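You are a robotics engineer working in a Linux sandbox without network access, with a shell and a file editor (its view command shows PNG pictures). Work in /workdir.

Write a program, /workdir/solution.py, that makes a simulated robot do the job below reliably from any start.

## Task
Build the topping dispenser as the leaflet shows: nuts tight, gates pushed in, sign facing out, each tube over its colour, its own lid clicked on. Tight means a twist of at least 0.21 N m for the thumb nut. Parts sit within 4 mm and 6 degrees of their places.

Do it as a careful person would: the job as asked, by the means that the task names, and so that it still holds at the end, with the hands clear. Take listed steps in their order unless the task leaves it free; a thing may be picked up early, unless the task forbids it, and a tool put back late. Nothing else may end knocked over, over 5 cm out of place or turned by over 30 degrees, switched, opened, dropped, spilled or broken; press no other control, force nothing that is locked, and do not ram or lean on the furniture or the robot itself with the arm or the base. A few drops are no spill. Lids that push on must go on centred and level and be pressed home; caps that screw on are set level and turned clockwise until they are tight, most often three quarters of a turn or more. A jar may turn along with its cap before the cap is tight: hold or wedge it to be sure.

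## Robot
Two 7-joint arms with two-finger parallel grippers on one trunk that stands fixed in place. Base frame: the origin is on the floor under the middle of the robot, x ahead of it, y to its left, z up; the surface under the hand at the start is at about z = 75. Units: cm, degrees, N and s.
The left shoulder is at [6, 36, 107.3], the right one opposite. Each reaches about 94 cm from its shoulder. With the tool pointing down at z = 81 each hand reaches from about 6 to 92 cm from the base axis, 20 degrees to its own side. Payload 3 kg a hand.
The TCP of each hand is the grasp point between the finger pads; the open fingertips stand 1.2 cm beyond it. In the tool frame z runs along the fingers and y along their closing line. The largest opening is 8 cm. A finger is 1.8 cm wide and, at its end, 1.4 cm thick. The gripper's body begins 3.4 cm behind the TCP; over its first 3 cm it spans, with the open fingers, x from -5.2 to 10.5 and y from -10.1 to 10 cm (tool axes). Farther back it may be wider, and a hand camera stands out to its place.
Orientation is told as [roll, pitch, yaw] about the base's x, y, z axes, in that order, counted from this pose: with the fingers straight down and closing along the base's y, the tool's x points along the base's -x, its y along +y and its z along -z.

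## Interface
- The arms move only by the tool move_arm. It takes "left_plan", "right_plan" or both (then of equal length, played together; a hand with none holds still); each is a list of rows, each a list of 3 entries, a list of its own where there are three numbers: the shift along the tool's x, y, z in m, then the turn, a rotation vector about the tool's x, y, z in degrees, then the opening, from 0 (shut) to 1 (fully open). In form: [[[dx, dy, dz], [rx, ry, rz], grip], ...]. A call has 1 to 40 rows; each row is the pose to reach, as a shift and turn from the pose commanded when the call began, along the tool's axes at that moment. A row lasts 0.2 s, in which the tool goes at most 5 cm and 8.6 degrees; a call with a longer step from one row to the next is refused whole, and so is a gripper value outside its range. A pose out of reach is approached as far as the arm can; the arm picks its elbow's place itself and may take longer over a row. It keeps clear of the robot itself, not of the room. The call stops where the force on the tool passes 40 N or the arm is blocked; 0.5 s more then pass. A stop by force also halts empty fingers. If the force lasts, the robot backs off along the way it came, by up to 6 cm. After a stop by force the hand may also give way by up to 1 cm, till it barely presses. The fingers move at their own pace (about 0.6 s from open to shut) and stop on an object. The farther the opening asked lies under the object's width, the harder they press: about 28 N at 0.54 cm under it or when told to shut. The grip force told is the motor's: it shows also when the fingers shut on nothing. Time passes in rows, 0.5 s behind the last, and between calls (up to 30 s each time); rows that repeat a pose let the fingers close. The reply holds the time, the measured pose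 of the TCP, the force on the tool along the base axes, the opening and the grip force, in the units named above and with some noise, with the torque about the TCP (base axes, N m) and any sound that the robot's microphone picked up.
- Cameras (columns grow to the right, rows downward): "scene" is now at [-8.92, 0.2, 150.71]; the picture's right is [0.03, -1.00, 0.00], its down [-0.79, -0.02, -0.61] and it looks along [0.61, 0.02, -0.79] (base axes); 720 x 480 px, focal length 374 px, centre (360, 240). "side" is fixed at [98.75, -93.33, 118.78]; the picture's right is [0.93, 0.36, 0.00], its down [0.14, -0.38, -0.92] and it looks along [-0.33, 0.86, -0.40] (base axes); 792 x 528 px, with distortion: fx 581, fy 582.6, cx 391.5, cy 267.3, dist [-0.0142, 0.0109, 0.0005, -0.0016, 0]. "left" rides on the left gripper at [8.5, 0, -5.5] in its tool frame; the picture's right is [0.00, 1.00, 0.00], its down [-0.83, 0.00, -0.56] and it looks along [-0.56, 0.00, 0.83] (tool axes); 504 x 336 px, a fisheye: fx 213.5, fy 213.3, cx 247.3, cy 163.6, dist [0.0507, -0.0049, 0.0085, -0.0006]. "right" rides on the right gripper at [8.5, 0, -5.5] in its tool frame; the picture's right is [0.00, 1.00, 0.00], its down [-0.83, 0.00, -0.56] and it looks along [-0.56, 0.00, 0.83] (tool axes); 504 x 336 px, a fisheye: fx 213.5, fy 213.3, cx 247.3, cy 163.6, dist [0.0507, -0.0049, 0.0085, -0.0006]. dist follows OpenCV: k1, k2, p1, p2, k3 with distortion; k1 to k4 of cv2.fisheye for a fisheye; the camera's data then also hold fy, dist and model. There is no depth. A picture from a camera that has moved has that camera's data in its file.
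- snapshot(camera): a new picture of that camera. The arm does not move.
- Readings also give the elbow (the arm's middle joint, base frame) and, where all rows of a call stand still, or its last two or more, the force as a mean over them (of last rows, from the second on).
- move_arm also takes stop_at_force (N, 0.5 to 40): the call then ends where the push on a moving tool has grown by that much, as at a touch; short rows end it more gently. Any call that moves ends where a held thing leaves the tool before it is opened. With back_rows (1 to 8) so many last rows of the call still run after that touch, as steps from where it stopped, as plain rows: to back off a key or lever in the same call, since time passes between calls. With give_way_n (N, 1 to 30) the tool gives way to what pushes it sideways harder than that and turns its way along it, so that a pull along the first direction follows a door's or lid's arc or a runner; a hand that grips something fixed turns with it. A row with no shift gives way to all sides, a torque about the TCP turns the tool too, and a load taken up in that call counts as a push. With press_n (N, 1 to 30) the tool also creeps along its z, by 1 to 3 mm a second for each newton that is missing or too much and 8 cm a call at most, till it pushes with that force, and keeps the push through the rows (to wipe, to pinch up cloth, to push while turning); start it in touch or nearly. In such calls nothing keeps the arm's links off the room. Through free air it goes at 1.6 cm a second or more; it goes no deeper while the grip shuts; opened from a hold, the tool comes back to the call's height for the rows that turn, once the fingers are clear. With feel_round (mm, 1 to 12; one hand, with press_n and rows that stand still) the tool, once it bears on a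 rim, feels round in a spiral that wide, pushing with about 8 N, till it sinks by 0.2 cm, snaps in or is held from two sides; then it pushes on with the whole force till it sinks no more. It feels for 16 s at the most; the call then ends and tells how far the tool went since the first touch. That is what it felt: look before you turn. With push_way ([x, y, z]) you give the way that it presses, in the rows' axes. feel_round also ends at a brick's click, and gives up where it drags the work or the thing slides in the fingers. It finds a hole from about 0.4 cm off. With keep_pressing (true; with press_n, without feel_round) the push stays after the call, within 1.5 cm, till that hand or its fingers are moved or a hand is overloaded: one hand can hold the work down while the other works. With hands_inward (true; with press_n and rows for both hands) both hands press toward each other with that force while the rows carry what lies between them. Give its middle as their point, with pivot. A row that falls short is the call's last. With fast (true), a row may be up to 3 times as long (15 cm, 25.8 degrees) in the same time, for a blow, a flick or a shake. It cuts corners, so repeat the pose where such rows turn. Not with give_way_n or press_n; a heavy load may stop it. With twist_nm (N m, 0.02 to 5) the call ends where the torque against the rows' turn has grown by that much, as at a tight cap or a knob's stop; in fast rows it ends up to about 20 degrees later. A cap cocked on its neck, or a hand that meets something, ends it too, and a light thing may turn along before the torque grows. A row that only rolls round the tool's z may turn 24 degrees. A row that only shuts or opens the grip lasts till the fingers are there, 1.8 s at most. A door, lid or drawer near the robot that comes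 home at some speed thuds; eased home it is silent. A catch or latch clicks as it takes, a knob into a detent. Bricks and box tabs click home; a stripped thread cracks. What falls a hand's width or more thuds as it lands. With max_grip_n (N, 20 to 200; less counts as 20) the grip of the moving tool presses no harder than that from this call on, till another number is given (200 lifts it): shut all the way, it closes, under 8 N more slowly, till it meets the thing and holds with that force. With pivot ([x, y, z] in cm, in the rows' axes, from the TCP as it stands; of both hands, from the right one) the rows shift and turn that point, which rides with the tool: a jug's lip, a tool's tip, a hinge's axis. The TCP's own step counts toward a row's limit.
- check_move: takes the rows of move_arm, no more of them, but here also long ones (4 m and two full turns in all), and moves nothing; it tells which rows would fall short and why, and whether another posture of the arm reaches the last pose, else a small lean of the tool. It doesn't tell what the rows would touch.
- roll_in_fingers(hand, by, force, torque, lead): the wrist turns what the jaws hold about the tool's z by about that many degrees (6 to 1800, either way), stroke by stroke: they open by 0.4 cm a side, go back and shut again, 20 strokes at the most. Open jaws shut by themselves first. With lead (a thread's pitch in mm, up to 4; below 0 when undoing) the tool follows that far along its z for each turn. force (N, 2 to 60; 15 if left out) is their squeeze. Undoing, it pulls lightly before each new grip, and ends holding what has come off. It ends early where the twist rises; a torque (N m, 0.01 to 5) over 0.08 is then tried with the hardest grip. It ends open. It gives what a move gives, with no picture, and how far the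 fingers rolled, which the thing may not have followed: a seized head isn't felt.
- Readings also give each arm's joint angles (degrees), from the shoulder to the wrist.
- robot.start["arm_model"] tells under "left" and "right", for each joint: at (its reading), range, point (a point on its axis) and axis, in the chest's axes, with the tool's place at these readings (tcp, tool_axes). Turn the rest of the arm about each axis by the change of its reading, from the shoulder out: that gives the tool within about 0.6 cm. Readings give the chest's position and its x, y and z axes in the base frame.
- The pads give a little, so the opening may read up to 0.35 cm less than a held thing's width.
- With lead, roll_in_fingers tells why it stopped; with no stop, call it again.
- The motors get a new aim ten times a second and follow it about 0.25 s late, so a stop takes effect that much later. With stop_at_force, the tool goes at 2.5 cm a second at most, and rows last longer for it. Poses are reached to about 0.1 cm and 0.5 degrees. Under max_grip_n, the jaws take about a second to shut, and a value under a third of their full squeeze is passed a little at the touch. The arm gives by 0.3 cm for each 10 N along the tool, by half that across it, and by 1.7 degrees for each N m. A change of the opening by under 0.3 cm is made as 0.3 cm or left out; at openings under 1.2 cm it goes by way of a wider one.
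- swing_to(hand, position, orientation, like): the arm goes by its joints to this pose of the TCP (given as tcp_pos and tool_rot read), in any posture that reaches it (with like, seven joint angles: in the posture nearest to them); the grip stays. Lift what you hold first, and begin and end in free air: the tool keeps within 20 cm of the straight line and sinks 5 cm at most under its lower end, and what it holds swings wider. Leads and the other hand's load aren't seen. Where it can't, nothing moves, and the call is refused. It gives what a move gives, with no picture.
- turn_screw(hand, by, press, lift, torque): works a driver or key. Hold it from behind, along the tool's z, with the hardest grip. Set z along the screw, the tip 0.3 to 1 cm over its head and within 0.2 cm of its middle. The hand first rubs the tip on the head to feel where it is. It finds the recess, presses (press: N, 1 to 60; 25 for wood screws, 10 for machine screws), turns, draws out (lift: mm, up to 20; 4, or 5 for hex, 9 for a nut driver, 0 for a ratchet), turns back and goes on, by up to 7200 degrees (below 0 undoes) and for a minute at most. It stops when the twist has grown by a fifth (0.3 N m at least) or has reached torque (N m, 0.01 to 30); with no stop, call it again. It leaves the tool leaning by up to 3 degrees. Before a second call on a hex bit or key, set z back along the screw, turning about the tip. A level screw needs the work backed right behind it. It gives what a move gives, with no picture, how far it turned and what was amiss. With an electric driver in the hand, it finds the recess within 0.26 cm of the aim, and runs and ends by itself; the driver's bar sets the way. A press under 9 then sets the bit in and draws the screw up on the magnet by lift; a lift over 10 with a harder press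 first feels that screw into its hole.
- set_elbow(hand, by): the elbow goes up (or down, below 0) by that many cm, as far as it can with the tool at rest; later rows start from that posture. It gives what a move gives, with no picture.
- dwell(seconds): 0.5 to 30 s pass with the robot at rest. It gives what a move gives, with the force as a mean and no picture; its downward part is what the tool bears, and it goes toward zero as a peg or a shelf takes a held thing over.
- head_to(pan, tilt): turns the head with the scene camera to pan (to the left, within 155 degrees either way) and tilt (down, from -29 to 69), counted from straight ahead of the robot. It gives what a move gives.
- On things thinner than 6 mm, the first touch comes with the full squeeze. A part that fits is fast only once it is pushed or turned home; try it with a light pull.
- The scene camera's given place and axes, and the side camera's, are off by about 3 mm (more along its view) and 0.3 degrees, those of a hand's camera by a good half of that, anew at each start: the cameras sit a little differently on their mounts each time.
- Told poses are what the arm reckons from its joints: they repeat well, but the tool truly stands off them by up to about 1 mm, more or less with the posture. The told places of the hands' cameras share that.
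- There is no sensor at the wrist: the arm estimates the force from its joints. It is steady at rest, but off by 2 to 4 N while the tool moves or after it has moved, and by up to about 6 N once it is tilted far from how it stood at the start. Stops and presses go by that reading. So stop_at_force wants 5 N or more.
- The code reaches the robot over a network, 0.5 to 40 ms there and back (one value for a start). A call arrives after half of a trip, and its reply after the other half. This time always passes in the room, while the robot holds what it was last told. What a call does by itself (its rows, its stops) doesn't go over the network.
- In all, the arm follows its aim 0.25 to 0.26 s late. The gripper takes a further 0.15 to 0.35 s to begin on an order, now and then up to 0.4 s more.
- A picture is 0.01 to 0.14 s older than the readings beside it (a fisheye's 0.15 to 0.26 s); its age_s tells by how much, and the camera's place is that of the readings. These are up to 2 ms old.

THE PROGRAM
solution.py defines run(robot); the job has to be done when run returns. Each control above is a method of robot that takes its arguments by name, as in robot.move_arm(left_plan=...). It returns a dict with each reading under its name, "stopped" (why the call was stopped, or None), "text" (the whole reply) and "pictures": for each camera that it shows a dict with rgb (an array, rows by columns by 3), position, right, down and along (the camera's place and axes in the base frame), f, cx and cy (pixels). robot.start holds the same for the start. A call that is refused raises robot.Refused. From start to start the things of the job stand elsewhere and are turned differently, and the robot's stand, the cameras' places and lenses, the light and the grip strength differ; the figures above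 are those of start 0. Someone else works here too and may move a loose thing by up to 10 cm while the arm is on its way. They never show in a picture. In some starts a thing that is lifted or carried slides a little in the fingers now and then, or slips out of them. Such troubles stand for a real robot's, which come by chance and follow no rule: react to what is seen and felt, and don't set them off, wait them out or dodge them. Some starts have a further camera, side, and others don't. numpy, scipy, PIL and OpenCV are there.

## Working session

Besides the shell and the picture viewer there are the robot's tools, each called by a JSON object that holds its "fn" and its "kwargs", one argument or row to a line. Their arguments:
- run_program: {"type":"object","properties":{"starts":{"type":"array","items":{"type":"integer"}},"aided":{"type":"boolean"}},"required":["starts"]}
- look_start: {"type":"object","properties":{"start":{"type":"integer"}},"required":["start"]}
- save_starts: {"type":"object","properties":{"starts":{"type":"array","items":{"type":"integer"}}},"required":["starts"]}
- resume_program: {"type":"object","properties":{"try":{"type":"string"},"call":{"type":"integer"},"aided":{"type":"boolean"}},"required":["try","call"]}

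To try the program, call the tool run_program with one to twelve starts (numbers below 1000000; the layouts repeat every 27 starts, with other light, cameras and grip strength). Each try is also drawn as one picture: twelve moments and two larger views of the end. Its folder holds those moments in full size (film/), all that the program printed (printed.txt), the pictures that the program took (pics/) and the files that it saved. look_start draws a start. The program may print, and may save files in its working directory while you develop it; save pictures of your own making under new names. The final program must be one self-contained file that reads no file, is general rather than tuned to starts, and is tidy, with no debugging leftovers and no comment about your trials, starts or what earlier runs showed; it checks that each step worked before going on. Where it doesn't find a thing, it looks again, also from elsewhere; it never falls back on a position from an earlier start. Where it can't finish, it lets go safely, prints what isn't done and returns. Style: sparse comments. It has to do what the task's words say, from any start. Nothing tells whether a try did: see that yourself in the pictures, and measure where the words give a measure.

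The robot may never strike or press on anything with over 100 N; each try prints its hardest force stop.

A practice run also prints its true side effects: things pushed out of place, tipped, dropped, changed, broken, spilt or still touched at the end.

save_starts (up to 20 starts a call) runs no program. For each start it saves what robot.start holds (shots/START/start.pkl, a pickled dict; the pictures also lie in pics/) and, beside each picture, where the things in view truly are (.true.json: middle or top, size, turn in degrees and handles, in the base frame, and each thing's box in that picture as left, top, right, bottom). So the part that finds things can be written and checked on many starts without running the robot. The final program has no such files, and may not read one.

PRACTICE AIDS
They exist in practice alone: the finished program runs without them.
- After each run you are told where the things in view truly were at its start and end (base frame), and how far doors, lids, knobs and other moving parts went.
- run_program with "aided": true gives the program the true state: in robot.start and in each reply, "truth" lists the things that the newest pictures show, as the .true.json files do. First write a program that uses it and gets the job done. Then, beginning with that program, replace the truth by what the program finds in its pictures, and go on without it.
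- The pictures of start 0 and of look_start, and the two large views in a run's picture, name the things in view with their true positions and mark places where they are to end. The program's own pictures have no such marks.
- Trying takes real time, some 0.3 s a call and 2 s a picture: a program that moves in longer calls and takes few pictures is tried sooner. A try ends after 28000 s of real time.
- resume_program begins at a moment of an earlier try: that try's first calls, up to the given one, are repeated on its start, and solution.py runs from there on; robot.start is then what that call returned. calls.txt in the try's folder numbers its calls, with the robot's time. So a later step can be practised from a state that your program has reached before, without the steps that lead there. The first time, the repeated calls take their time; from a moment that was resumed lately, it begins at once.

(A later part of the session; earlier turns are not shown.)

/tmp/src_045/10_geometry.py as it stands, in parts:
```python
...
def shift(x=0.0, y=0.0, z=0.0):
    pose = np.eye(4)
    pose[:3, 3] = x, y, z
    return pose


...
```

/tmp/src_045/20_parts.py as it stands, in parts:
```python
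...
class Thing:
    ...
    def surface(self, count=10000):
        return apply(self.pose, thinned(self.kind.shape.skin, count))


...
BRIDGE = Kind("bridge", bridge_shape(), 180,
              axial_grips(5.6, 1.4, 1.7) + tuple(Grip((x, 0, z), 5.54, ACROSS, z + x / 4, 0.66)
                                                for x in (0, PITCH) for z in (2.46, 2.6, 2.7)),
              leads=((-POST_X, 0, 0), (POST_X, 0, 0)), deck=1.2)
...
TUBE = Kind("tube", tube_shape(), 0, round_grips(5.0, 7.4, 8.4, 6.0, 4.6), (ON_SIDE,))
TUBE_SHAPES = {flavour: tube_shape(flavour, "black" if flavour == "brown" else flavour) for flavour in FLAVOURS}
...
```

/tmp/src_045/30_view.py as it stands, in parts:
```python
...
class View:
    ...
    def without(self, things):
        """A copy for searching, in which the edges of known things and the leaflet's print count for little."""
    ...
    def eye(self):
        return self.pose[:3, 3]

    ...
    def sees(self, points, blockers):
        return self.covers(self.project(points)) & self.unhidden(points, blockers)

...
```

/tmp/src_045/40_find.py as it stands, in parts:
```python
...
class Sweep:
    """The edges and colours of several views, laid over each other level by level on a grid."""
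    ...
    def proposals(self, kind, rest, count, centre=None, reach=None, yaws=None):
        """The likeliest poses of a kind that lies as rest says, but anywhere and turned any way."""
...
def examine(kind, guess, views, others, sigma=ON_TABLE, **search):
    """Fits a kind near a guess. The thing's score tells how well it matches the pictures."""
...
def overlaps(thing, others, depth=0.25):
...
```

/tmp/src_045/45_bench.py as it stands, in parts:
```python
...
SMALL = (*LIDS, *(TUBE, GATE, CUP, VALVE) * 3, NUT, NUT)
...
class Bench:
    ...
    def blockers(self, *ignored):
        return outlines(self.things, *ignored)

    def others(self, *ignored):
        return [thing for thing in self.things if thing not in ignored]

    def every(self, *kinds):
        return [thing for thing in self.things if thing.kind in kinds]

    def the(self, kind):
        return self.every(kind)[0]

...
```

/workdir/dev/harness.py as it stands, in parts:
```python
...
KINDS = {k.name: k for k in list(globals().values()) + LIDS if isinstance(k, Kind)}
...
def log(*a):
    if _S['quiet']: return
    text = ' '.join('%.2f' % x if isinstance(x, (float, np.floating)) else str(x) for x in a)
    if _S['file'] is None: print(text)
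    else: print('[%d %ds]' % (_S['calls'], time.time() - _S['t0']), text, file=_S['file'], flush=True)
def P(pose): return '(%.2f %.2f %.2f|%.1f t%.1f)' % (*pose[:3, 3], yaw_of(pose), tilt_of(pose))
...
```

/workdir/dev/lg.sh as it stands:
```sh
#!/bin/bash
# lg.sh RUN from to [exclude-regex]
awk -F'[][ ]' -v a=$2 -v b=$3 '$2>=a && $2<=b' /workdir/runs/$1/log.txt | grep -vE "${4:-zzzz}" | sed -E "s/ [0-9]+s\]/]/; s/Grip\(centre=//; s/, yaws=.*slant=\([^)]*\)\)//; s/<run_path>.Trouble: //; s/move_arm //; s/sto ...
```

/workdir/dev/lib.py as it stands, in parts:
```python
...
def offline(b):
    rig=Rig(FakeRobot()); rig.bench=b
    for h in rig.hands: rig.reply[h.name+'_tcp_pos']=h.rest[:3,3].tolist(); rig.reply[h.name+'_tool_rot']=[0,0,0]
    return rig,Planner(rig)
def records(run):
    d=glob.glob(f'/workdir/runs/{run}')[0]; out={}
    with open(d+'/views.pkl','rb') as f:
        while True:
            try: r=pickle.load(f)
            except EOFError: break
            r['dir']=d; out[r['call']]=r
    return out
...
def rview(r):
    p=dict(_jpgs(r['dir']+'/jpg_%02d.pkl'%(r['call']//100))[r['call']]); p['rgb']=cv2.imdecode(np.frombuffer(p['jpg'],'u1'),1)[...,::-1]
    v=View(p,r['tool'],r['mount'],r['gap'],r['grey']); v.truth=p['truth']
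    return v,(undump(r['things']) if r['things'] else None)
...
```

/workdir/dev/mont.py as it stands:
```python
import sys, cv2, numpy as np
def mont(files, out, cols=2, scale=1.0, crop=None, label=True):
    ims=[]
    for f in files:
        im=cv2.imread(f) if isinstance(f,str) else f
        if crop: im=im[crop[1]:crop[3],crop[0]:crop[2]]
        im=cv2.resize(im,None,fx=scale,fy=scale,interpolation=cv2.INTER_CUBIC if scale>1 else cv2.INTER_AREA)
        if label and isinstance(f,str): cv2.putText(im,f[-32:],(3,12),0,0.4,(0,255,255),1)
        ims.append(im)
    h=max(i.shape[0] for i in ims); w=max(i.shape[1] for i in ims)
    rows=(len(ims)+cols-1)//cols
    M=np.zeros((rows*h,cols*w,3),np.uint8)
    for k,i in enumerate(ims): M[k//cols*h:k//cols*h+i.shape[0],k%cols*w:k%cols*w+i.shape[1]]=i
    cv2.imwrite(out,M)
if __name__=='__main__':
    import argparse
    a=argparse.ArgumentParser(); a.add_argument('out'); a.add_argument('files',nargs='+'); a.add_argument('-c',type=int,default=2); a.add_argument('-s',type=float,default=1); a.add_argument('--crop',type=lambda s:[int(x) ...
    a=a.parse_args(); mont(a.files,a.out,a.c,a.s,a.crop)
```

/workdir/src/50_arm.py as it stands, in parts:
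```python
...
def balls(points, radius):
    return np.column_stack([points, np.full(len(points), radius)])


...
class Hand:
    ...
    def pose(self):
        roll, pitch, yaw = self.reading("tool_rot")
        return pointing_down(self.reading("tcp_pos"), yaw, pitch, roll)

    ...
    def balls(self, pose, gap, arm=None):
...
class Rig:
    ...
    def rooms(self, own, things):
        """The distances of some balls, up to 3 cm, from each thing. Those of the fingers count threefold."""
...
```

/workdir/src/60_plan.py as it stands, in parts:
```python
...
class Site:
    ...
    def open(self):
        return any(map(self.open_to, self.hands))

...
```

View /tmp/m.png

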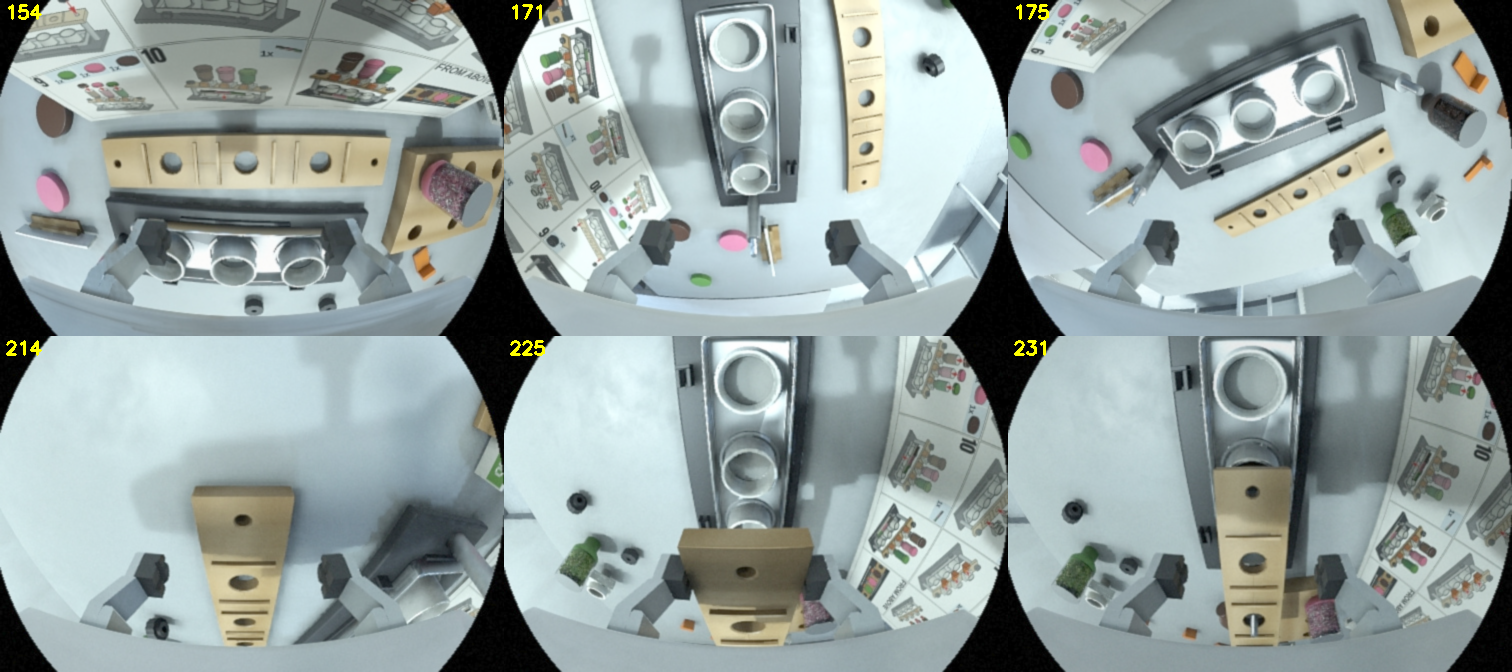

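```bash
cd /workdir && sed -n '1,/def free_spots/p' src/45_bench.py; cat src/40_find.py
```

```text
LARGE = (STAND, RACK, BRIDGE, HOLDER, TRAY)
SMALL = (*LIDS, *(TUBE, GATE, CUP, VALVE) * 3, NUT, NUT)
CLEAR, SURE, SEEN, POSSIBLE, FAINT = 0.52, 0.42, 0.3, 0.22, 0.15


class Bench:
    """What stands where on the table."""

    def __init__(self, views):
        sweep = Sweep(views, (15, -95), (118, 95))
        self.table = Thing(TABLE, sweep.proposals(TABLE, np.eye(4), 1, yaws=(-20, 20))[0][1])
        rim = apply(self.table.pose, TABLE.shape.skin)[:, :2]
        self.area = rim.min(0) - 2, rim.max(0) + 2
        sweep = Sweep(views, *self.area)
        leaflet = max(candidates(LEAFLET, [LEAFLET_LEAN], sweep, [], self.table, 8), key=score_of)
        ends = [self.table.pose @ turn(z=yaw) @ shift(y=TABLE_HALF[1]) for yaw in (0, 180)]
        self.things = [leaflet, Thing(EASEL_FOOT, leaflet.pose @ inverse(LEAFLET_LEAN))]
        self.wall = Thing(WALL, min(ends, key=lambda end: self.clutter(end, views)))

    def clutter(self, end, views):
        """How much is to be seen beyond an end of the table. A wall shows nothing."""
        x, z = np.meshgrid(spread(-38, 38, 0.5), spread(11, 20, 3))
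        points = apply(end, np.dstack([x, 0 * x, z]))
        changes = []
        for view in views:
            pixels = view.project(points)
            seen = view.covers(pixels, 8) & view.unhidden(points.reshape(-1, 3), self.blockers()).reshape(x.shape)
            seen = cv2.erode(seen.astype(np.uint8), np.ones((1, 9), np.uint8)) > 0
            changes.extend(np.abs(np.diff(view.tones(pixels).mean(2)))[seen[:, 1:]] > 0.08)
        return np.mean(changes)

    @property
    def tall(self):
        return [self.wall, self.the(LEAFLET), *[thing for thing in self.every(TUBE, *LIDS) if thing.parent]]

    @property
    def loose(self):
        return [thing for thing in self.every(*SMALL) if not thing.parent]

    def blockers(self, *ignored):
        return outlines(self.things, *ignored)

    def others(self, *ignored):
        return [thing for thing in self.things if thing not in ignored]

    def every(self, *kinds):
        return [thing for thing in self.things if thing.kind in kinds]

    def the(self, kind):
        return self.every(kind)[0]

    def riders(self, thing):
        direct = [other for other in self.things if other.parent is thing]
        return direct + [rider for other in direct for rider in self.riders(other)]

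    def whole(self, thing):
        """The kind of a thing, with its own colours and the shape that it has together with its riders."""
        if thing.flavour:
            return replace(thing.kind, shape=TUBE_SHAPES[thing.flavour])
        members = [(each.kind.shape, inverse(thing.pose) @ each.pose) for each in [thing, *self.riders(thing)]]
        return replace(thing.kind, shape=Assembly(members)) if len(members) > 1 else thing.kind

    def relocate(self, thing, pose):
        change = pose @ inverse(thing.pose)
        for rider in self.riders(thing):
            rider.pose = change @ rider.pose
        thing.pose = pose

    def drop(self, thing):
        """Lowers a thing till it meets the table or another thing."""
        skin, others = thing.surface(300), self.others(thing, *self.riders(thing))
        depths = spread(0, skin[:, 2].min() - TABLE_Z, 0.2)
        met = (depth for depth in depths if any(other.distance(skin - depth * UP).min() < -0.1 for other in others))
        self.relocate(thing, raised(thing.pose, -next(met, depths[-1])))

    def search(self, wanted, views, known, area=None):
        """Looks for the wanted kinds (with repeats) between the known things. Returns what it found."""
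        area, wanted, count, known = area or self.area, list(wanted), len(known), list(known)

        def gather(kinds, sweep, tipped=False):
            return [thing for kind in dict.fromkeys(kinds) for thing in candidates(
                kind, [np.eye(4), *map(kind.resting, kind.tipped * tipped)], sweep, known, self.table,
                2 + 2 * wanted.count(kind))]

        sweep = Sweep(views, *area, [thing for thing in known if thing.kind not in (RACK, HOLDER)])
        for kind in [kind for kind in LARGE if kind in wanted]:
            accept(gather([kind], sweep), wanted, known, POSSIBLE)
        racked = [thing for rack in known if rack.kind is RACK for thing in in_rack(set(wanted), rack, sweep, known)]
        for tipped, least in ((False, SURE), (True, POSSIBLE)):
            if wanted:
                sweep = Sweep(views, *area, known)
                accept(racked + gather(wanted, sweep, tipped), wanted, known, least)
        for thing in known[count:]:
            sunk = thing.surface()[:, 2].min() - TABLE_Z
            thing.pose = raised(thing.pose, (RACK_FLOOR if thing in racked else 0) - sunk)
        return known[count:]

    def guesses(self, kind, views, known, centre, reach):
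        """Places near a point where a kind may lie, on the table or on other things, the likeliest first."""
        area = np.maximum(centre[:2] - reach, self.area[0]), np.minimum(centre[:2] + reach, self.area[1])
        rests, sweep = [np.eye(4), *map(kind.resting, kind.tipped)], Sweep(views, *area)
        found = candidates(kind, rests, Sweep(views, *area, known), known, self.table, 4)
        for thing in known:
            if thing.kind.deck and tilt_of(thing.pose) < 5 and kind.shape.radius < 8:
                found += candidates(kind, rests, sweep, known, thing, 2)
            if thing.kind is RACK:
                found += [each for each in in_rack({kind}, thing, sweep, known) if not overlaps(each, known)]
        return sorted(found, key=lambda thing: -thing.score)

    def odd_guesses(self, kind, views, known, centre):
        """The likeliest poses of a kind that leans on something near a point."""
        reach = kind.shape.radius + 5
        sweep = Sweep(views, centre[:2] - reach, centre[:2] + reach)
        decks = {0} | {thing.pose[2, 3] + thing.kind.deck - TABLE_Z for thing in known
                       if thing.kind.deck and np.linalg.norm((thing.surface() - centre)[:, :2], axis=1).min() < reach - 3}
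        found = [each for deck in decks for rest in kind.propped for each in sweep.proposals(kind, raised(rest, deck), 2, centre, 5)]
        things = (Thing(kind, pose, 0) for _, pose in sorted(found, key=lambda each: -each[0]))
        return list(itertools.islice((thing for thing in things if not overlaps(thing, known, 1)), 8))

    def best_near(self, guess, views, known):
        """The pose near a guess that the views bear out best, be it at rest or leaning."""
        kind = guess.kind
        found = self.guesses(kind, views, known, guess.centre, kind.shape.radius + 4)[:3]
        found.append(examine(kind, guess.pose, views, known, reach=15, starts=100))
        best = max(found, key=score_of)
        if kind.name == STAND.name:
            return best
        centre = (best if best.score > SURE else guess).centre
        tilted = leaning(found + self.odd_guesses(kind, views, known, centre), views, known)
        level, skin = kind.tilted(tilted.pose, 0), tilted.surface(200)
        if np.abs(Thing(kind, level).surface(200) - skin).max() < 0.45:
            tilted.pose = level
        return tilted if tilted.score > best.score + 0.07 else best

    def free_spots(self, thing, near, reserved, step):


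# ---------------------------------------------------------------- finding things

class Sweep:
    """The edges and colours of several views, laid over each other level by level on a grid."""
    CELL = 0.35
    BINS = 12
    HEIGHT = 13

    def __init__(self, views, low, high, masked=()):
        self.views, self.low = views, np.array(low, float)
        self.size = np.ceil((high - self.low) / self.CELL).astype(int)
        self.masks = [view.plan_mask(masked) for view in views]
        self.planes = {}

    def blend(self, level, layer):
        total = np.int16(0)
        for view, mask in zip(self.views, self.masks):
            zoom = PLAN_FOCAL / max(view.eye[2] - TABLE_Z - level * self.CELL, 2)
            corner = (self.low - view.eye[:2]) * zoom + PLAN_HALF
            mapping = np.array([[zoom * self.CELL, 0, corner[1]], [0, zoom * self.CELL, corner[0]]])
            total = total + cv2.warpAffine(cv2.copyTo(view.plan[layer], mask), mapping, self.size[::-1].tolist(),
                                           flags=cv2.INTER_LINEAR | cv2.WARP_INVERSE_MAP)
        return total

    def plane(self, level, layer):
        """In per cent, a colour's share, or for a number the evidence of edges that run that way."""
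        planes = self.planes.setdefault(level, {})
        if not planes:
            planes["scale"] = 100 / (self.blend(level, "weight") + np.float32(8))
        if layer in COLOURS and layer not in planes:
            planes[layer] = (self.blend(level, layer) * planes["scale"]).astype(np.int8)
        elif layer not in planes:
            first, second = [part * planes["scale"] for part in cv2.split(self.blend(level, "edges"))]
            for k, angle in enumerate(np.linspace(0, 2 * np.pi, self.BINS, endpoint=False, dtype=np.float32)):
                planes[k] = (first * np.cos(angle) + second * np.sin(angle)).astype(np.int8)
        return planes[layer]

    def total(self, cells, layers, low, high):
        result = np.zeros(high - low, np.int16)
        for (x, y, level), layer in zip(cells.tolist(), layers):
            x0, y0 = low[0] + x, low[1] + y
            part = self.plane(level, layer)[max(x0, 0):max(high[0] + x, 0), max(y0, 0):max(high[1] + y, 0)]
            x0, y0 = max(-x0, 0), max(-y0, 0)
            result[x0:x0 + part.shape[0], y0:y0 + part.shape[1]] += part
        return result / np.float32(100 * len(cells))

    def proposals(self, kind, rest, count, centre=None, reach=None, yaws=None):
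        """The likeliest poses of a kind that lies as rest says, but anywhere and turned any way."""
        shape = kind.shape
        rest = shift(*-apply(rest, shape.centre)[:2]) @ rest
        edges, (spots, colours) = shape.outline(apply(inverse(rest), [0, 0, 60])), shape.painted(None, 60)
        top = apply(rest, shape.skin)[:, 2].min() + self.HEIGHT
        edges = thinned(edges[apply(rest, edges[:, :3])[:, 2] < top], 150)
        spots, colours = [part[apply(rest, spots)[:, 2] < top] for part in (spots, colours)]
        low, high = np.zeros(2, int), self.size
        if centre is not None:
            low, high = [np.clip((centre[:2] + side * reach - self.low) / self.CELL, 0, self.size).astype(int)
                         for side in SIDES]
            if (low == high).any():
                return []
        yaws = yaws or (0, max(kind.period, 1) if abs(rest[2, 2]) > 0.99 else 360)
        best, best_yaw = np.full(high - low, -1, np.float32), np.zeros(high - low, np.float32)
        for yaw in np.arange(*yaws, np.degrees(0.6 / shape.radius)):
            pose = turn(z=yaw) @ rest
            ways = edges[:, 3:] @ pose[:3, :3].T
            bins = np.round(np.arctan2(ways[:, 1], ways[:, 0]) / np.pi * self.BINS).astype(int) % self.BINS
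            score = self.total(np.round(apply(pose, edges[:, :3]) / self.CELL).astype(int), bins.tolist(), low, high)
            score *= 0.1 + self.total(np.round(apply(pose, spots) / self.CELL).astype(int), colours, low, high)
            best_yaw[score > best] = yaw
            np.maximum(best, score, out=best)
        peaks = np.argwhere(best == cv2.dilate(best, np.ones((7, 7), np.uint8)))
        peaks = peaks[np.argsort(-best[tuple(peaks.T)])[:count]]
        return [(best[x, y], shift(*self.low + (low + (x, y)) * self.CELL, TABLE_Z) @ turn(z=best_yaw[x, y]) @ rest)
                for x, y in peaks]


ON_TABLE = (0.4, 0.4, 0, 0, 0, 4)
LEANING = (0.4, 0.4, 0.4, 8, 8, 6)
GLOSSY = (STAND, NUT)


def score_of(thing):
    return thing.score


def best_views(shape, pose, views, blockers, count):
    points = apply(pose, thinned(shape.skin, 30))
    worth = [view.sees(points, blockers).mean() / np.linalg.norm(points.mean(0) - view.eye) for view in views]
    return [views[k] for k in np.argsort(worth)[::-1][:count] if worth[k] >= 0.3 * max(worth)]


def colour_match(shape, pose, views, blockers):
    matches = []
    for view in views:
        points, colours = shape.painted(apply(inverse(pose), view.eye), 200)
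        points = apply(pose, points)
        pixels, seen = view.project(points), view.sees(points, blockers)
        for colour in set(colours):
            chosen = seen & (colours == colour)
            if chosen.any():
                matches.extend(likeness(colour, view.tones(pixels[None, chosen]))[0])
    return sum(matches) / (len(matches) + 2)


def examine(kind, guess, views, others, sigma=ON_TABLE, **search):
    """Fits a kind near a guess. The thing's score tells how well it matches the pictures."""
    blockers = outlines(others)
    views = best_views(kind.shape, guess, views, blockers, 4 if kind.shape.radius < 8 else 8)
    guesses = [guess] + [guess @ twin for twin in kind.twins if sigma is ON_TABLE]
    pose, edges = max((fit(kind.shape, each, views, sigma, blockers, **search) for each in guesses), key=lambda f: f[1])
    glare = ramp(edges, 0.5, 0.9) if kind in GLOSSY else 0
    return Thing(kind, pose, edges * max(colour_match(kind.shape, pose, views, blockers), glare) ** 0.5)


def overlaps(thing, others, depth=0.25):
    for other in others:
        if other.kind in (RACK, HOLDER) and thing.pose[2, 3] > TABLE_Z + 0.4 and tilt_of(thing.pose) < 5:
            continue
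        if other.kind is LEAFLET and other.distance(thing.surface()).min() < 0:
            x, y, _ = apply(inverse(other.pose), thing.surface()).T
            if all(((side * y > 2 * depth) & (np.abs(x) < 20)).any() for side in SIDES):
                return True
        offset = np.linalg.norm(thing.centre - other.centre)
        if offset < thing.kind.shape.radius + other.kind.shape.radius:
            for first, second in ((thing, other), (other, thing)):
                distances = first.distance(second.surface(400))
                if offset < 2.2 or distances.min() < -depth or (distances < 0).mean() > 0.5 * depth:
                    return True
    return False


def candidates(kind, rests, sweep, known, ground, count):
    """Examines the likeliest places of a kind on the table or on another thing, for each way that it may lie."""
    found, level = [], ground.pose[2, 3] + ground.kind.deck
    for rest in rests:
        proposals = sweep.proposals(kind, raised(rest, level - TABLE_Z), 60, ground.centre, ground.kind.shape.radius)
        things = (Thing(kind, pose) for _, pose in proposals)
        free = (thing for thing in things
                if ground.distance(np.r_[thing.centre[:2], level]) < 0.3 and not overlaps(thing, known, 0.6))
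        found += [examine(kind, thing.pose, sweep.views, known) for thing in itertools.islice(free, count)]
    return found


def leaning(things, views, known):
    """The best pose near any of some guesses for a thing that may be tilted any way."""
    kind, about = things[0].kind, shift(*things[0].kind.shape.centre)

    def refined(seen, jolt=np.zeros(6)):
        seen = Thing(kind, nudged(seen.pose @ about, jolt) @ inverse(about))
        for _ in range(2):
            seen = examine(kind, seen.pose, views, known, LEANING, reach=15, about=about[:3, 3], starts=200)
        unsound = seen.surface()[:, 2].min() < TABLE_Z - 0.3 or overlaps(seen, known, 0.6)
        return replace(seen, score=seen.score * (0.7 if unsound else 1))

    best = max(map(refined, things), key=score_of)
    for jolt in np.random.default_rng(0).normal(0, np.linspace(2.5, 0, 10)[:, None] * LEANING):
        best = max(best, refined(best, jolt), key=score_of)
    return best


def in_rack(kinds, rack, sweep, known):
    found = []
    for kind, (x, y, _, floor) in itertools.product(kinds, RACK_HOLES):
        if kind.name in (TUBE.name, VALVE.name):
            for _, pose in sweep.proposals(kind, shift(z=floor), 1, apply(rack.pose, (x, y, 0)), 1):
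                found.append(examine(kind, pose, sweep.views, known))
    return found


def on_table(table, points, border=0.0):
    return (np.abs(apply(inverse(table.pose), points)[..., :2]) < TABLE_HALF - border).all()


def accept(found, wanted, known, least):
    """Moves the best of the found things that don't run into each other from wanted to known."""
    for thing in sorted(found, key=lambda thing: -thing.score):
        if thing.score >= least and thing.kind in wanted and not overlaps(thing, known):
            wanted.remove(thing.kind)
            known.append(thing)


def colourfulness(sign, views, blockers):
    """The evidence that the sign's front shows a pink and a green label; below zero where it is seen blank."""
    points, total = apply(sign, [[(middle + x, -0.25, 1.8) for x in spread(-2.4, 2.4, 0.2)] for middle in (0, 6)]), 0
    for view in views:
        pink, green = view.tones(view.project(points)) @ [1, -1, 0]
        seen = view.sees(points[0], blockers) & view.sees(points[1], blockers)
        total += max(-unit(view.eye - sign[:3, 3]) @ sign[:3, 1], 0) ** 2 * (pink - green - 0.17) @ seen
    return total


def pinkness(tube, views, others):
    """Ranks a tube's filling from green (low) to pink (high). The wall is clear only where seen face on."""
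    blockers = outlines(others, tube)
    wall = np.vstack([circle(0, 0, z, 2.5, 0.5)[:, :3] for z in (3.6, 4.6, 5.6, 6.6)])
    points, normals = apply(tube.pose, wall), wall * [0.4, 0.4, 0] @ tube.pose[:3, :3].T
    values, weights = [], []
    for view in views:
        way, pixels = view.eye - points, view.project(points)
        facing = np.maximum((way * normals).sum(1) / np.linalg.norm(way, axis=1), 0)
        weights.append(facing ** 4 * view.sees(points, blockers) + 1e-9)
        values.append(view.tones(pixels[None])[0] @ [0.75, -1.25, 0.5])
    return np.average(values, weights=weights)
```

```bash
cd /workdir && cat > /tmp/a.py <<'E'
exec(open('/workdir/dev/lib.py').read())
R=records('045_start151'); print([c for c in R if 160<c<212])
vs=[rview(R[c]) for c in R if 174<=c<=179]; B=vs[0][1]; br=B.the(BRIDGE); known=B.others(br); views=[v.without(known) for v,_ in vs]
sw=Sweep(views,np.array([35,-25.]),np.array([92,40.]),known)
for s,p in sw.proposals(BRIDGE,np.eye(4),8):
    t=examine(BRIDGE,p,views,known); print('%.3f'%s,P(t.pose),'%.2f'%t.score,[o.kind.name for o in known if overlaps(t,[o],.6)])
for t in B.loose: print(t.kind.name,P(t.pose))
E
python /tmp/a.py; grep -n "searched\|TROUBLE\|STEP" runs/045_start151/log.txt | sed -n '11,60p' | cut -c1-190
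```

```text
[169, 171, 173, 175, 177, 179, 184, 186, 188, 192, 193, 195, 196, 198, 199, 201, 202, 204, 205, 207, 208]
0.463 (75.99 6.91 75.00|97.0 t0.0) 0.61 ['thumb nut', 'thumb nut']
0.236 (76.92 -0.62 75.00|97.0 t0.0) 0.41 ['thumb nut']
0.213 (75.55 10.64 75.00|97.0 t0.0) 0.45 ['thumb nut', 'thumb nut']
0.205 (75.08 14.42 75.00|97.0 t0.0) 0.44 ['thumb nut']
0.188 (75.31 12.57 75.00|97.0 t0.0) 0.41 ['thumb nut', 'thumb nut']
0.142 (77.59 -6.08 75.00|97.0 t0.0) 0.33 []
0.132 (77.83 -8.12 75.00|97.0 t0.0) 0.32 []
0.121 (74.89 16.03 75.00|97.0 t0.0) 0.39 ['thumb nut', 'thumb nut', 'tube']
green lid (41.95 -36.29 75.00|-0.0 t0.0)
pink lid (54.32 -18.92 75.00|-0.0 t0.0)
cup (61.19 14.52 77.00|86.8 t0.0)
thumb nut (74.85 21.58 75.00|0.0 t0.0)
cup (60.76 6.93 77.00|86.8 t0.0)
thumb nut (73.61 9.52 75.00|0.0 t0.0)
valve body (55.90 55.21 75.00|174.2 t0.0)
brown lid (43.73 -14.73 75.00|-0.0 t0.0)
tube (70.67 30.50 75.00|0.0 t0.0)
tube (89.37 20.78 75.00|0.0 t0.0)
valve body (40.52 41.95 75.00|-135.4 t0.0)
cup (60.34 -0.66 77.00|86.8 t0.0)
slide gate (91.01 43.40 75.00|-148.4 t0.0)
valve body (91.40 29.45 75.00|43.8 t0.0)
slide gate (79.70 51.36 75.00|-28.9 t0.0)
slide gate (68.25 38.63 75.00|126.1 t0.0)
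tube (51.42 30.41 75.65|-0.0 t0.0)
159:[208 932s]   searched bridge [77.65 -6.18 75.8 ] [('(77.65 -6.18 75.00|97.1 t0.0)', 0.28), ('(77.63 -6.04 75.00|97.1 t0.0)', 0.28)]
179:[231 985s] STEP 7 thumb nut
187:[240 1014s]   searched thumb nut [74.85 21.58 75.89] [('(74.85 21.58 75.00|0.0 t0.0)', 1.0), ('(81.66 22.79 75.00|0.0 t0.0)', 0.63)]
188:[246 1033s]   searched thumb nut [73.61  9.52 75.89] [('(73.61 9.52 75.00|0.0 t0.0)', 1.0), ('(67.55 14.09 76.60|-0.0 t0.0)', 0.2)]
189:[252 1054s]   searched thumb nut [86.   11.07 76.43] [('(85.70 10.24 76.43|160.3 t90.0)', 0.37), ('(87.03 11.93 76.37|-59.7 t87.8)', 0.53)]
190:[258 1074s]   searched thumb nut [86.27 11.49 76.4 ] [('(87.03 11.93 76.37|-59.7 t87.8)', 0.53), ('(87.06 11.92 76.37|-60.4 t87.8)', 0.54)]
191:[264 1093s]   searched tube [70.67 30.5  79.55] [('(70.67 30.50 75.00|0.0 t0.0)', 1.0), ('(66.11 34.76 75.00|-0.0 t0.0)', 0.17)]
192:[270 1119s]   searched tube [60.16 17.36 88.05] [('(55.61 17.21 88.05|91.8 t90.0)', 0.24), ('(56.14 20.53 75.00|0.0 t0.0)', 0.2)]
193:[276 1143s]   searched tube [64.9  40.17 77.45] [('(64.53 35.63 77.45|175.4 t90.0)', 0.2), ('(67.47 32.50 77.40|-159.6 t89.4)', 0.29)]
194:[276 1151s]   searched tube [66.11 34.76 79.55] [('(66.11 34.76 75.00|-0.0 t0.0)', 0.17), ('(67.47 32.50 77.40|-159.6 t89.4)', 0.29)]
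202:[307 1223s]   searched tube [23.81 -7.14 77.45] [('(23.02 -2.66 77.45|10.0 t90.0)', 0.25), ('(22.98 -2.64 77.45|8.3 t90.0)', 0.16)]
203:[313 1252s]   searched tube [56.06 -5.58 81.15] [('(56.06 -5.58 76.60|0.0 t0.0)', 0.24), ('(55.76 -1.86 76.60|-0.0 t0.0)', 0.24)]
204:[313 1266s]   searched tube [58.3   1.52 81.55] [('(58.30 1.52 77.00|-0.0 t0.0)', 0.22), ('(57.68 1.38 77.00|-0.0 t0.0)', 0.23)]
205:[313 1280s]   searched tube [56.32 21.66 81.15] [('(56.32 21.66 76.60|0.0 t0.0)', 0.19), ('(56.17 20.49 75.00|0.0 t0.0)', 0.21)]
208:[320 1318s]   searched tube [61.46 -4.36 90.15] [('(61.46 -4.36 85.60|0.0 t0.0)', 0.19), ('(56.20 -2.91 75.00|-0.0 t0.0)', 0.24)]
209:[327 1352s]   searched tube [65.88 36.76 77.44] [('(67.47 32.50 77.40|-159.6 t89.4)', 0.29), ('(67.47 32.49 77.40|-159.3 t89.4)', 0.43)]
211:[335 1386s]   searched tube [56.2  -2.91 79.55] [('(56.20 -2.91 75.00|-0.0 t0.0)', 0.24), ('(55.80 -3.05 75.00|0.0 t0.0)', 0.24)]
224:[342 1409s] TROUBLE the fingers met something over the thumb nut
236:[359 1442s]   searched thumb nut [81.64 22.81 75.89] [('(81.64 22.81 75.00|0.0 t0.0)', 1.0), ('(81.67 22.79 75.00|0.0 t0.0)', 0.56)]
237:[359 1447s]   searched thumb nut [81.67 22.79 75.89] [('(81.67 22.79 75.00|0.0 t0.0)', 0.56), ('(81.67 22.79 75.00|0.0 t0.0)', 0.56)]
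240:[365 1469s]   searched thumb nut [88.89 29.8  75.89] [('(88.89 29.80 75.00|-0.0 t0.0)', 0.34), ('(88.76 29.84 75.00|-0.0 t0.0)', 0.33)]
242:[371 1493s]   searched thumb nut [54.99 23.13 75.89] [('(54.99 23.13 75.00|-0.0 t0.0)', 0.3), ('(58.20 17.63 78.37|0.0 t180.0)', 0.37)]
243:[377 1522s]   searched thumb nut [67.27 17.93 77.48] [('(67.27 17.93 76.60|-0.0 t0.0)', 0.29), ('(64.61 16.61 77.00|-0.0 t0.0)', 0.24)]
244:[377 1538s]   searched thumb nut [64.66 13.15 77.88] [('(64.66 13.15 78.77|-0.0 t180.0)', 0.28), ('(59.83 17.48 78.43|-78.0 t90.0)', 0.28)]
247:[383 1566s]   searched thumb nut [81.67 22.79 75.89] [('(81.67 22.79 75.00|0.0 t0.0)', 0.56), ('(81.65 22.79 75.00|0.0 t0.0)', 0.6)]
248:[389 1593s]   searched tube [89.37 20.75 79.55] [('(89.37 20.75 75.00|0.0 t0.0)', 1.0), ('(76.19 15.41 77.45|115.9 t90.0)', 0.57)]
249:[395 1624s]   searched tube [80.29 17.39 77.45] [('(76.19 15.41 77.45|115.9 t90.0)', 0.57), ('(76.15 15.41 77.45|115.4 t90.0)', 0.51)]
268:[408 1665s] TROUBLE the bridge isn't where it was
334:[497 1978s]   searched stand [61.45  6.96 81.18] [('(61.45 6.96 75.00|86.4 t0.0)', 1.0), ('(61.36 7.04 75.00|87.0 t0.0)', 0.37)]
335:[497 1982s]   searched stand [61.38  7.02 81.18] [('(61.38 7.03 75.00|86.9 t0.0)', 0.37), ('(61.29 7.04 75.00|87.2 t0.0)', 0.36)]
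336:[497 1984s]   searched stand [61.18  2.19 81.18] [('(61.18 2.20 75.00|86.7 t0.0)', 0.25), ('(61.37 7.04 75.00|86.9 t0.0)', 0.37)]
338:[518 2026s]   searched stand [61.37  7.   81.18] [('(61.37 7.01 75.00|86.9 t0.0)', 0.38), ('(61.36 7.01 75.00|86.9 t0.0)', 0.38)]
339:[518 2031s]   searched stand [61.09  1.81 81.18] [('(61.09 1.82 75.00|87.2 t0.0)', 0.25), ('(61.36 7.01 75.00|86.9 t0.0)', 0.38)]
344:[524 2049s] STEP 8 thumb nut
373:[552 2156s]   searched thumb nut [76.52 31.49 76.43] [('(76.52 32.38 76.43|0.0 t90.0)', 1.0), ('(75.40 32.45 76.43|24.9 t90.0)', 0.41)]
374:[552 2165s]   searched thumb nut [75.77 31.65 76.43] [('(75.39 32.45 76.43|25.1 t90.0)', 0.41), ('(75.36 32.44 76.43|27.3 t90.0)', 0.42)]
376:[558 2186s]   searched thumb nut [77.76 18.02 75.89] [('(77.76 18.02 75.00|0.0 t0.0)', 0.32), ('(77.57 17.86 76.77|0.0 t180.0)', 0.31)]
379:[564 2206s]   searched thumb nut [88.67 30.14 75.89] [('(88.67 30.14 75.00|-0.0 t0.0)', 0.26), ('(89.85 31.18 74.95|-12.6 t16.3)', 0.34)]
380:[564 2212s]   searched thumb nut [76.13 18.48 76.43] [('(75.57 19.16 76.43|39.7 t90.0)', 0.26), ('(79.04 20.69 76.30|33.1 t78.1)', 0.39)]
382:[570 2239s]   searched thumb nut [64.43 21.98 78.03] [('(63.56 21.81 78.03|100.8 t90.0)', 0.25), ('(63.53 21.83 78.03|101.5 t90.0)', 0.24)]
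386:[577 2261s]   searched thumb nut [75.77 31.65 76.43] [('(75.36 32.44 76.43|27.3 t90.0)', 0.42), ('(75.20 32.47 76.43|34.9 t90.0)', 0.47)]
387:[583 2283s]   searched slide gate [68.25 38.63 76.27] [('(68.25 38.63 75.00|126.1 t0.0)', 1.0), ('(60.07 31.92 79.49|13.9 t160.0)', 0.01)]
388:[589 2312s]   searched slide gate [72.04 61.28 76.27] [('(72.04 61.29 75.00|-129.3 t0.0)', 0.64), ('(72.01 61.30 75.00|-129.5 t0.0)', 0.59)]
389:[595 2338s]   searched slide gate [72.02 61.3  76.27] [('(72.01 61.30 75.00|-129.5 t0.0)', 0.59), ('(72.01 61.32 75.00|-129.6 t0.0)', 0.59)]
419:[624 2416s]   searched thumb nut [76.06 25.89 75.89] [('(76.06 25.89 75.00|0.0 t0.0)', 1.0), ('(76.33 25.72 76.77|0.0 t180.0)', 0.45)]
420:[624 2424s]   searched thumb nut [76.33 25.72 75.88] [('(76.33 25.72 76.77|0.0 t180.0)', 0.45), ('(76.33 25.72 76.77|0.0 t180.0)', 0.45)]
421:[624 2428s]   searched thumb nut [77.96 17.85 75.88] [('(77.96 17.85 76.77|0.0 t180.0)', 0.35), ('(78.02 17.89 76.77|0.0 t180.0)', 0.35)]
424:[630 2453s]   searched thumb nut [88.78 29.89 75.89] [('(88.78 29.89 75.00|-0.0 t0.0)', 0.31), ('(89.17 30.86 75.46|2.5 t9.9)', 0.37)]
428:[637 2475s]   searched thumb nut [76.33 25.72 75.88] [('(76.33 25.72 76.77|0.0 t180.0)', 0.45), ('(76.33 25.74 76.77|0.0 t180.0)', 0.52)]
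447:[655 2555s] TROUBLE there is no way to take the thumb nut
```

```bash
cd /workdir && W=200 dev/lg.sh 045_start151 335 345 "elbow|swing_to" | cut -c1-200; python dev/ov.py 045_start151 240 338 340 355 s=1 c=2 && echo ok; grep -n "def covers" -A8 src/20_parts.py; grep -n "def bears" -A8 src/20_parts.py;  grep -n "def is_near" -A4 src/20_parts.py
```

```text
[335] searched tube [56.2 -2.91 79.55] [((56.20 -2.91 75.00|-0.0 t0.0), 0.24), ((55.80 -3.05 75.00|0.0 t0.0), 0.24)]
[335] take thumb nut (81.66 22.79 75.00|0.0 t0.0) left (0, 0, 1.95), width=2.95 lean 15 2.74
[338] refit thumb nut (87.02 11.85 76.37|-64.0 t87.8) [-0.04 -0.06 0. 0. -0. -3.66] 0.57
[338] refit tube (88.56 20.04 75.00|0.0 t0.0) [-0.81 -0.71 0. 0. 0. -0. ] 0.13
[338] refit valve body (91.40 29.44 75.00|43.6 t0.0) [-0.01 -0.01 0. 0. 0. -0.23] 0.66
[338] refit thumb nut (81.65 22.81 75.00|0.0 t0.0) [-0.01 0.02 0. 0. 0. 0. ] 0.58
[339] {stop: 14} left [81.8, 22.73, 81.22] F [-4.4, 3.3, 10.3] gap 7.97 
[340] refit thumb nut (87.02 11.91 76.37|-63.6 t87.8) [0. 0.05 0. 0. 0. 0.43] 0.50
[340] refit tube (89.56 20.30 75.00|0.0 t0.0) [ 0.2 -0.45 0. 0. 0. -0. ] 0.13
[340] refit valve body (91.47 29.50 75.00|44.0 t0.0) [0.07 0.06 0. 0. 0. 0.35] 0.69
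[340] refit thumb nut (81.64 22.81 75.00|0.0 t0.0) [-0.01 -0. 0. 0. -0. 0. ] 0.65
[342] {stop: 14} left [82.0, 22.69, 81.2] F [-1.3, 3.4, 0.3] gap 4.57 stopped in row 3 (left hand): the force on the tool changed by as much as was asked; the commanded pose now lies on the rows line,
[342] TROUBLE the fingers met something over the thumb nut
ok
97:    def covers(self, other):
98-        back = inverse(self.pose)
99-        return self.kind.shape.hides(apply(back, other.surface(80)), apply(back, other.centre + 50 * UP)).mean() > 0.25
100-
101-    def surface(self, count=10000):
102-        return apply(self.pose, thinned(self.kind.shape.skin, count))
103-
104-
105-def span(half, middle=0.0):
93:    def bears(self, other):
94-        x, y, z = apply(inverse(self.pose), other.centre)
95-        return z > (self.kind.deck or np.inf) and self.kind.shape.distance(np.array([(x, y, 0.1)]))[0] < 0
96-
97-    def covers(self, other):
98-        back = inverse(self.pose)
99-        return self.kind.shape.hides(apply(back, other.surface(80)), apply(back, other.centre + 50 * UP)).mean() > 0.25
100-
101-    def surface(self, count=10000):
90:    def is_near(self, other):
91-        return np.linalg.norm(self.centre - other.centre) < 0.9 * min(self.kind.shape.radius, 3.5)
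92-
93-    def bears(self, other):
94-        x, y, z = apply(inverse(self.pose), other.centre)
```

View /tmp/m.png

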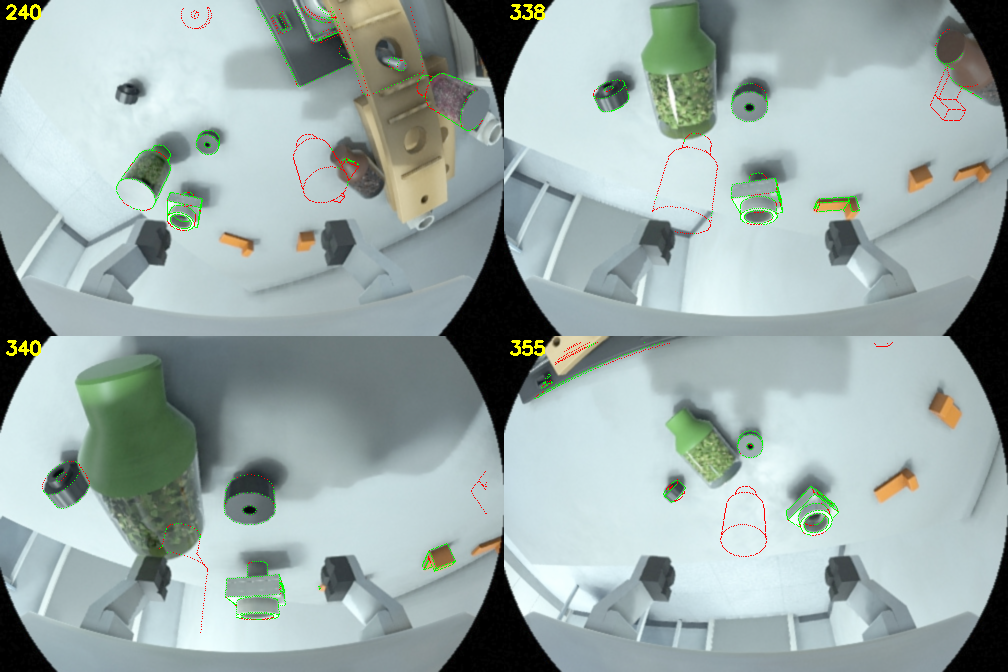

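```bash
cd /workdir && cat > /tmp/a.py <<'E'
exec(open('/workdir/dev/lib.py').read())
R=records('045_start151'); rig,_=offline(rview(R[240])[1]); up=shift(89.37,20.78,75); T=Thing(TUBE,up); K=replace(TUBE,shape=TUBE_SHAPES['green'])
for c in R:
    if 240<=c<=300:
        v,B=rview(R[c]); s=v.sees(T.surface(50),[]).mean(); h=rig.hands[R[c]['hand']=='right']
        print(c,R[c]['hand'],P(v.tool),'sees %.1f'%s,'%.2f'%examine(K,up,[v],[]).score if s>.3 else '', 'room %.1f'%rig.rooms(h.balls(v.tool,8),[T])[0], [P(t.pose) for t in B.every(TUBE) if t.flavour=='green'][0])
E
python /tmp/a.py | head -16; grep "heard" runs/045_start151/log.txt | sed -E 's/(^\[[0-9]+) .*(heard[^|]*).*/\1 \2/' | head
```

```text
240 left (74.81 21.60 95.08|-121.9 t179.5) sees 1.0 0.54 room 3.0 (89.37 20.75 75.00|0.0 t0.0)
242 left (73.61 9.49 94.92|158.4 t179.7) sees 0.9 0.58 room 3.0 (89.37 20.75 75.00|0.0 t0.0)
244 left (73.59 9.54 95.05|89.0 t180.0) sees 1.0 0.52 room 3.0 (89.37 20.75 75.00|0.0 t0.0)
246 left (73.63 9.51 95.03|-131.8 t179.6) sees 1.0 0.55 room 3.0 (89.37 20.75 75.00|0.0 t0.0)
248 left (80.28 12.87 94.91|163.1 t179.7) sees 1.0 0.46 room 3.0 (89.37 20.75 75.00|0.0 t0.0)
250 left (80.24 12.88 95.09|92.6 t179.9) sees 1.0 0.36 room 3.0 (89.37 20.75 75.00|0.0 t0.0)
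252 left (80.30 12.84 94.98|-127.6 t179.9) sees 1.0 0.55 room 3.0 (89.37 20.75 75.00|0.0 t0.0)
254 left (80.56 13.25 84.98|163.3 t179.8) sees 0.3  room 3.0 (89.37 20.75 75.00|0.0 t0.0)
256 left (80.47 13.22 85.00|93.0 t179.8) sees 1.0 0.43 room 3.0 (89.37 20.75 75.00|0.0 t0.0)
258 left (80.52 13.24 84.99|-127.1 t179.7) sees 0.8 0.46 room 3.0 (89.37 20.75 75.00|0.0 t0.0)
260 left (70.65 30.48 95.08|175.1 t179.8) sees 1.0 0.56 room 3.0 (89.37 20.75 75.00|0.0 t0.0)
262 left (70.70 30.49 95.01|105.3 t179.9) sees 0.5 0.44 room 3.0 (89.37 20.75 75.00|0.0 t0.0)
264 left (70.70 30.52 94.99|-114.8 t179.7) sees 1.0 0.54 room 3.0 (89.37 20.75 75.00|0.0 t0.0)
266 left (60.16 17.35 95.03|161.2 t179.9) sees 0.9 0.59 room 3.0 (89.37 20.75 75.00|0.0 t0.0)
268 left (60.11 17.32 94.96|90.8 t179.9) sees 0.9 0.49 room 3.0 (89.37 20.75 75.00|0.0 t0.0)
270 left (60.17 17.42 95.01|-129.0 t179.7) sees 0.1  room 3.0 (89.37 20.75 75.00|0.0 t0.0)
```

```bash
cd /workdir && sed -i 's/240<=c<=300/270<=c<=338/' /tmp/a.py; python /tmp/a.py | cut -c1-70 | grep -v "sees 0.[0-2]  room 3.0" ; W=200 dev/lg.sh 045_start151 276 336 "searched|refit" | cut -c1-170
```

```text
274 left (64.91 40.20 95.00|114.2 t179.6) sees 0.6 0.57 room 3.0 (89.3
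281 left (70.09 37.86 110.05|-179.9 t179.9) sees 1.0 0.55 room 3.0 (89
282 right (70.04 -12.06 110.00|179.9 t179.9) sees 1.0 0.58 room 3.0 (8
284 left (69.91 12.02 109.89|179.7 t179.6) sees 1.0 0.51 room 3.0 (89.
285 right (70.05 -37.99 110.05|179.9 t179.9) sees 1.0 0.58 room 3.0 (8
287 left (59.93 38.03 109.99|-179.9 t165.4) sees 0.8 0.58 room 3.0 (89
290 left (59.90 12.02 109.90|-179.9 t164.9) sees 1.0 0.55 room 3.0 (89
291 right (60.04 -38.05 110.05|180.0 t164.9) sees 1.0 0.58 room 3.0 (8
309 right (56.14 -5.70 95.00|-148.8 t179.9) sees 0.5 0.48 room 3.0 (89
311 right (56.01 -5.56 95.04|141.3 t179.7) sees 1.0 0.52 room 3.0 (89.
313 right (56.04 -5.54 95.00|-78.8 t179.9) sees 1.0 0.58 room 3.0 (89.
315 right (61.46 -4.33 94.96|-150.1 t180.0) sees 0.7 0.50 room 3.0 (89
318 right (61.48 -4.35 95.02|139.7 t179.9) sees 1.0 0.49 room 3.0 (89.
320 right (61.49 -4.38 95.00|-80.5 t179.9) sees 1.0 0.59 room 3.0 (89.
333 right (56.27 -2.94 89.00|143.1 t179.9) sees 0.6 0.48 room 3.0 (89.
335 right (56.24 -2.89 89.04|-76.5 t179.8) sees 0.8 0.51 room 3.0 (89.
338 left (81.51 22.76 88.30|-150.3 t165.2) sees 0.9 0.08 room 3.0 (89.
[278] swing_to {hand: left, position: [46.0, 50.0, 112.0], orientation: [0, 0, 0], like: [-19.29, -23.63, 0.0, 135.34, -0.0, 68.29, -19.29]} left [46.02, 50.02, 111.97] F
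[329] swing_to {hand: left, position: [46.0, 50.0, 112.0], orientation: [0, 0, 0], like: [-19.29, -23.63, 0.0, 135.34, -0.0, 68.29, -19.29]} left [45.97, 50.0, 112.01] F 
[335] take thumb nut (81.66 22.79 75.00|0.0 t0.0) left (0, 0, 1.95), width=2.95 lean 15 2.74
```

```bash
cd /workdir && cat > /tmp/a.py <<'E'
exec(open('/workdir/dev/lib.py').read())
import re
small={k.name for k in SMALL}; tot=0
for d in sorted(glob.glob('runs/04[25]_*')):
    L=open(d+'/log.txt').read().splitlines(); rows=[]
    for l in L:
        m=re.match(r'\[(\d+) \d+s\]   refit ([a-z ]+) \(([-\d.]+) ([-\d.]+) ([-\d.]+)\|.*\[ *([-\d.]+) +([-\d.]+).*\] ([\d.]+)$',l)
        if m: rows.append((int(m[1]),m[2],np.array([float(m[3])-float(m[6]),float(m[4])-float(m[7]),float(m[5])]),float(m[8])))
    try: R=records(d[5:])
    except Exception: continue
    out=[]
    for i,(c,n,p,s) in enumerate(rows[:-1]):
        if n in small and p[2]<80 and rows[i+1][0]==c and c in R and R[c]['tool'][2,3]<94.5:
            tot+=1
            if s>=.22: continue
            v,B=rview(R[c]); t=min(B.every(KINDS[n]),key=lambda t:np.linalg.norm(t.pose[:3,3]-p)); 
            vis=v.sees(t.surface(60),B.blockers(t)).mean()
            later=[s2 for c2,n2,p2,s2 in rows[i+1:] if n2==n and np.linalg.norm(p2-p)<1]
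            if vis>.4: out.append('%d %s vis%.2f s%.2f %s'%(c,n,vis,s,'still' if max(later+[0])>.35 else 'MOVED'))
    print(d[5:],'; '.join(out))
print(tot)
E
python /tmp/a.py
```

```text
042_start134 
042_start135 
042_start136 
042_start137 
042_start138 
042_start139 
042_start140 
042_start141 
042_start142 
042_start143 
042_start144 
042_start145 
045_start146 
045_start147 
045_start148 
045_start149 
045_start150 
045_start151 234 thumb nut vis1.00 s0.00 MOVED; 234 tube vis1.00 s0.03 MOVED; 338 tube vis0.97 s0.13 MOVED; 340 tube vis0.52 s0.13 MOVED; 546 slide gate vis0.72 s0.01 MOVED
045_start152 
045_start153 
045_start154 
045_start155 
045_start156 
045_start157 
775
```

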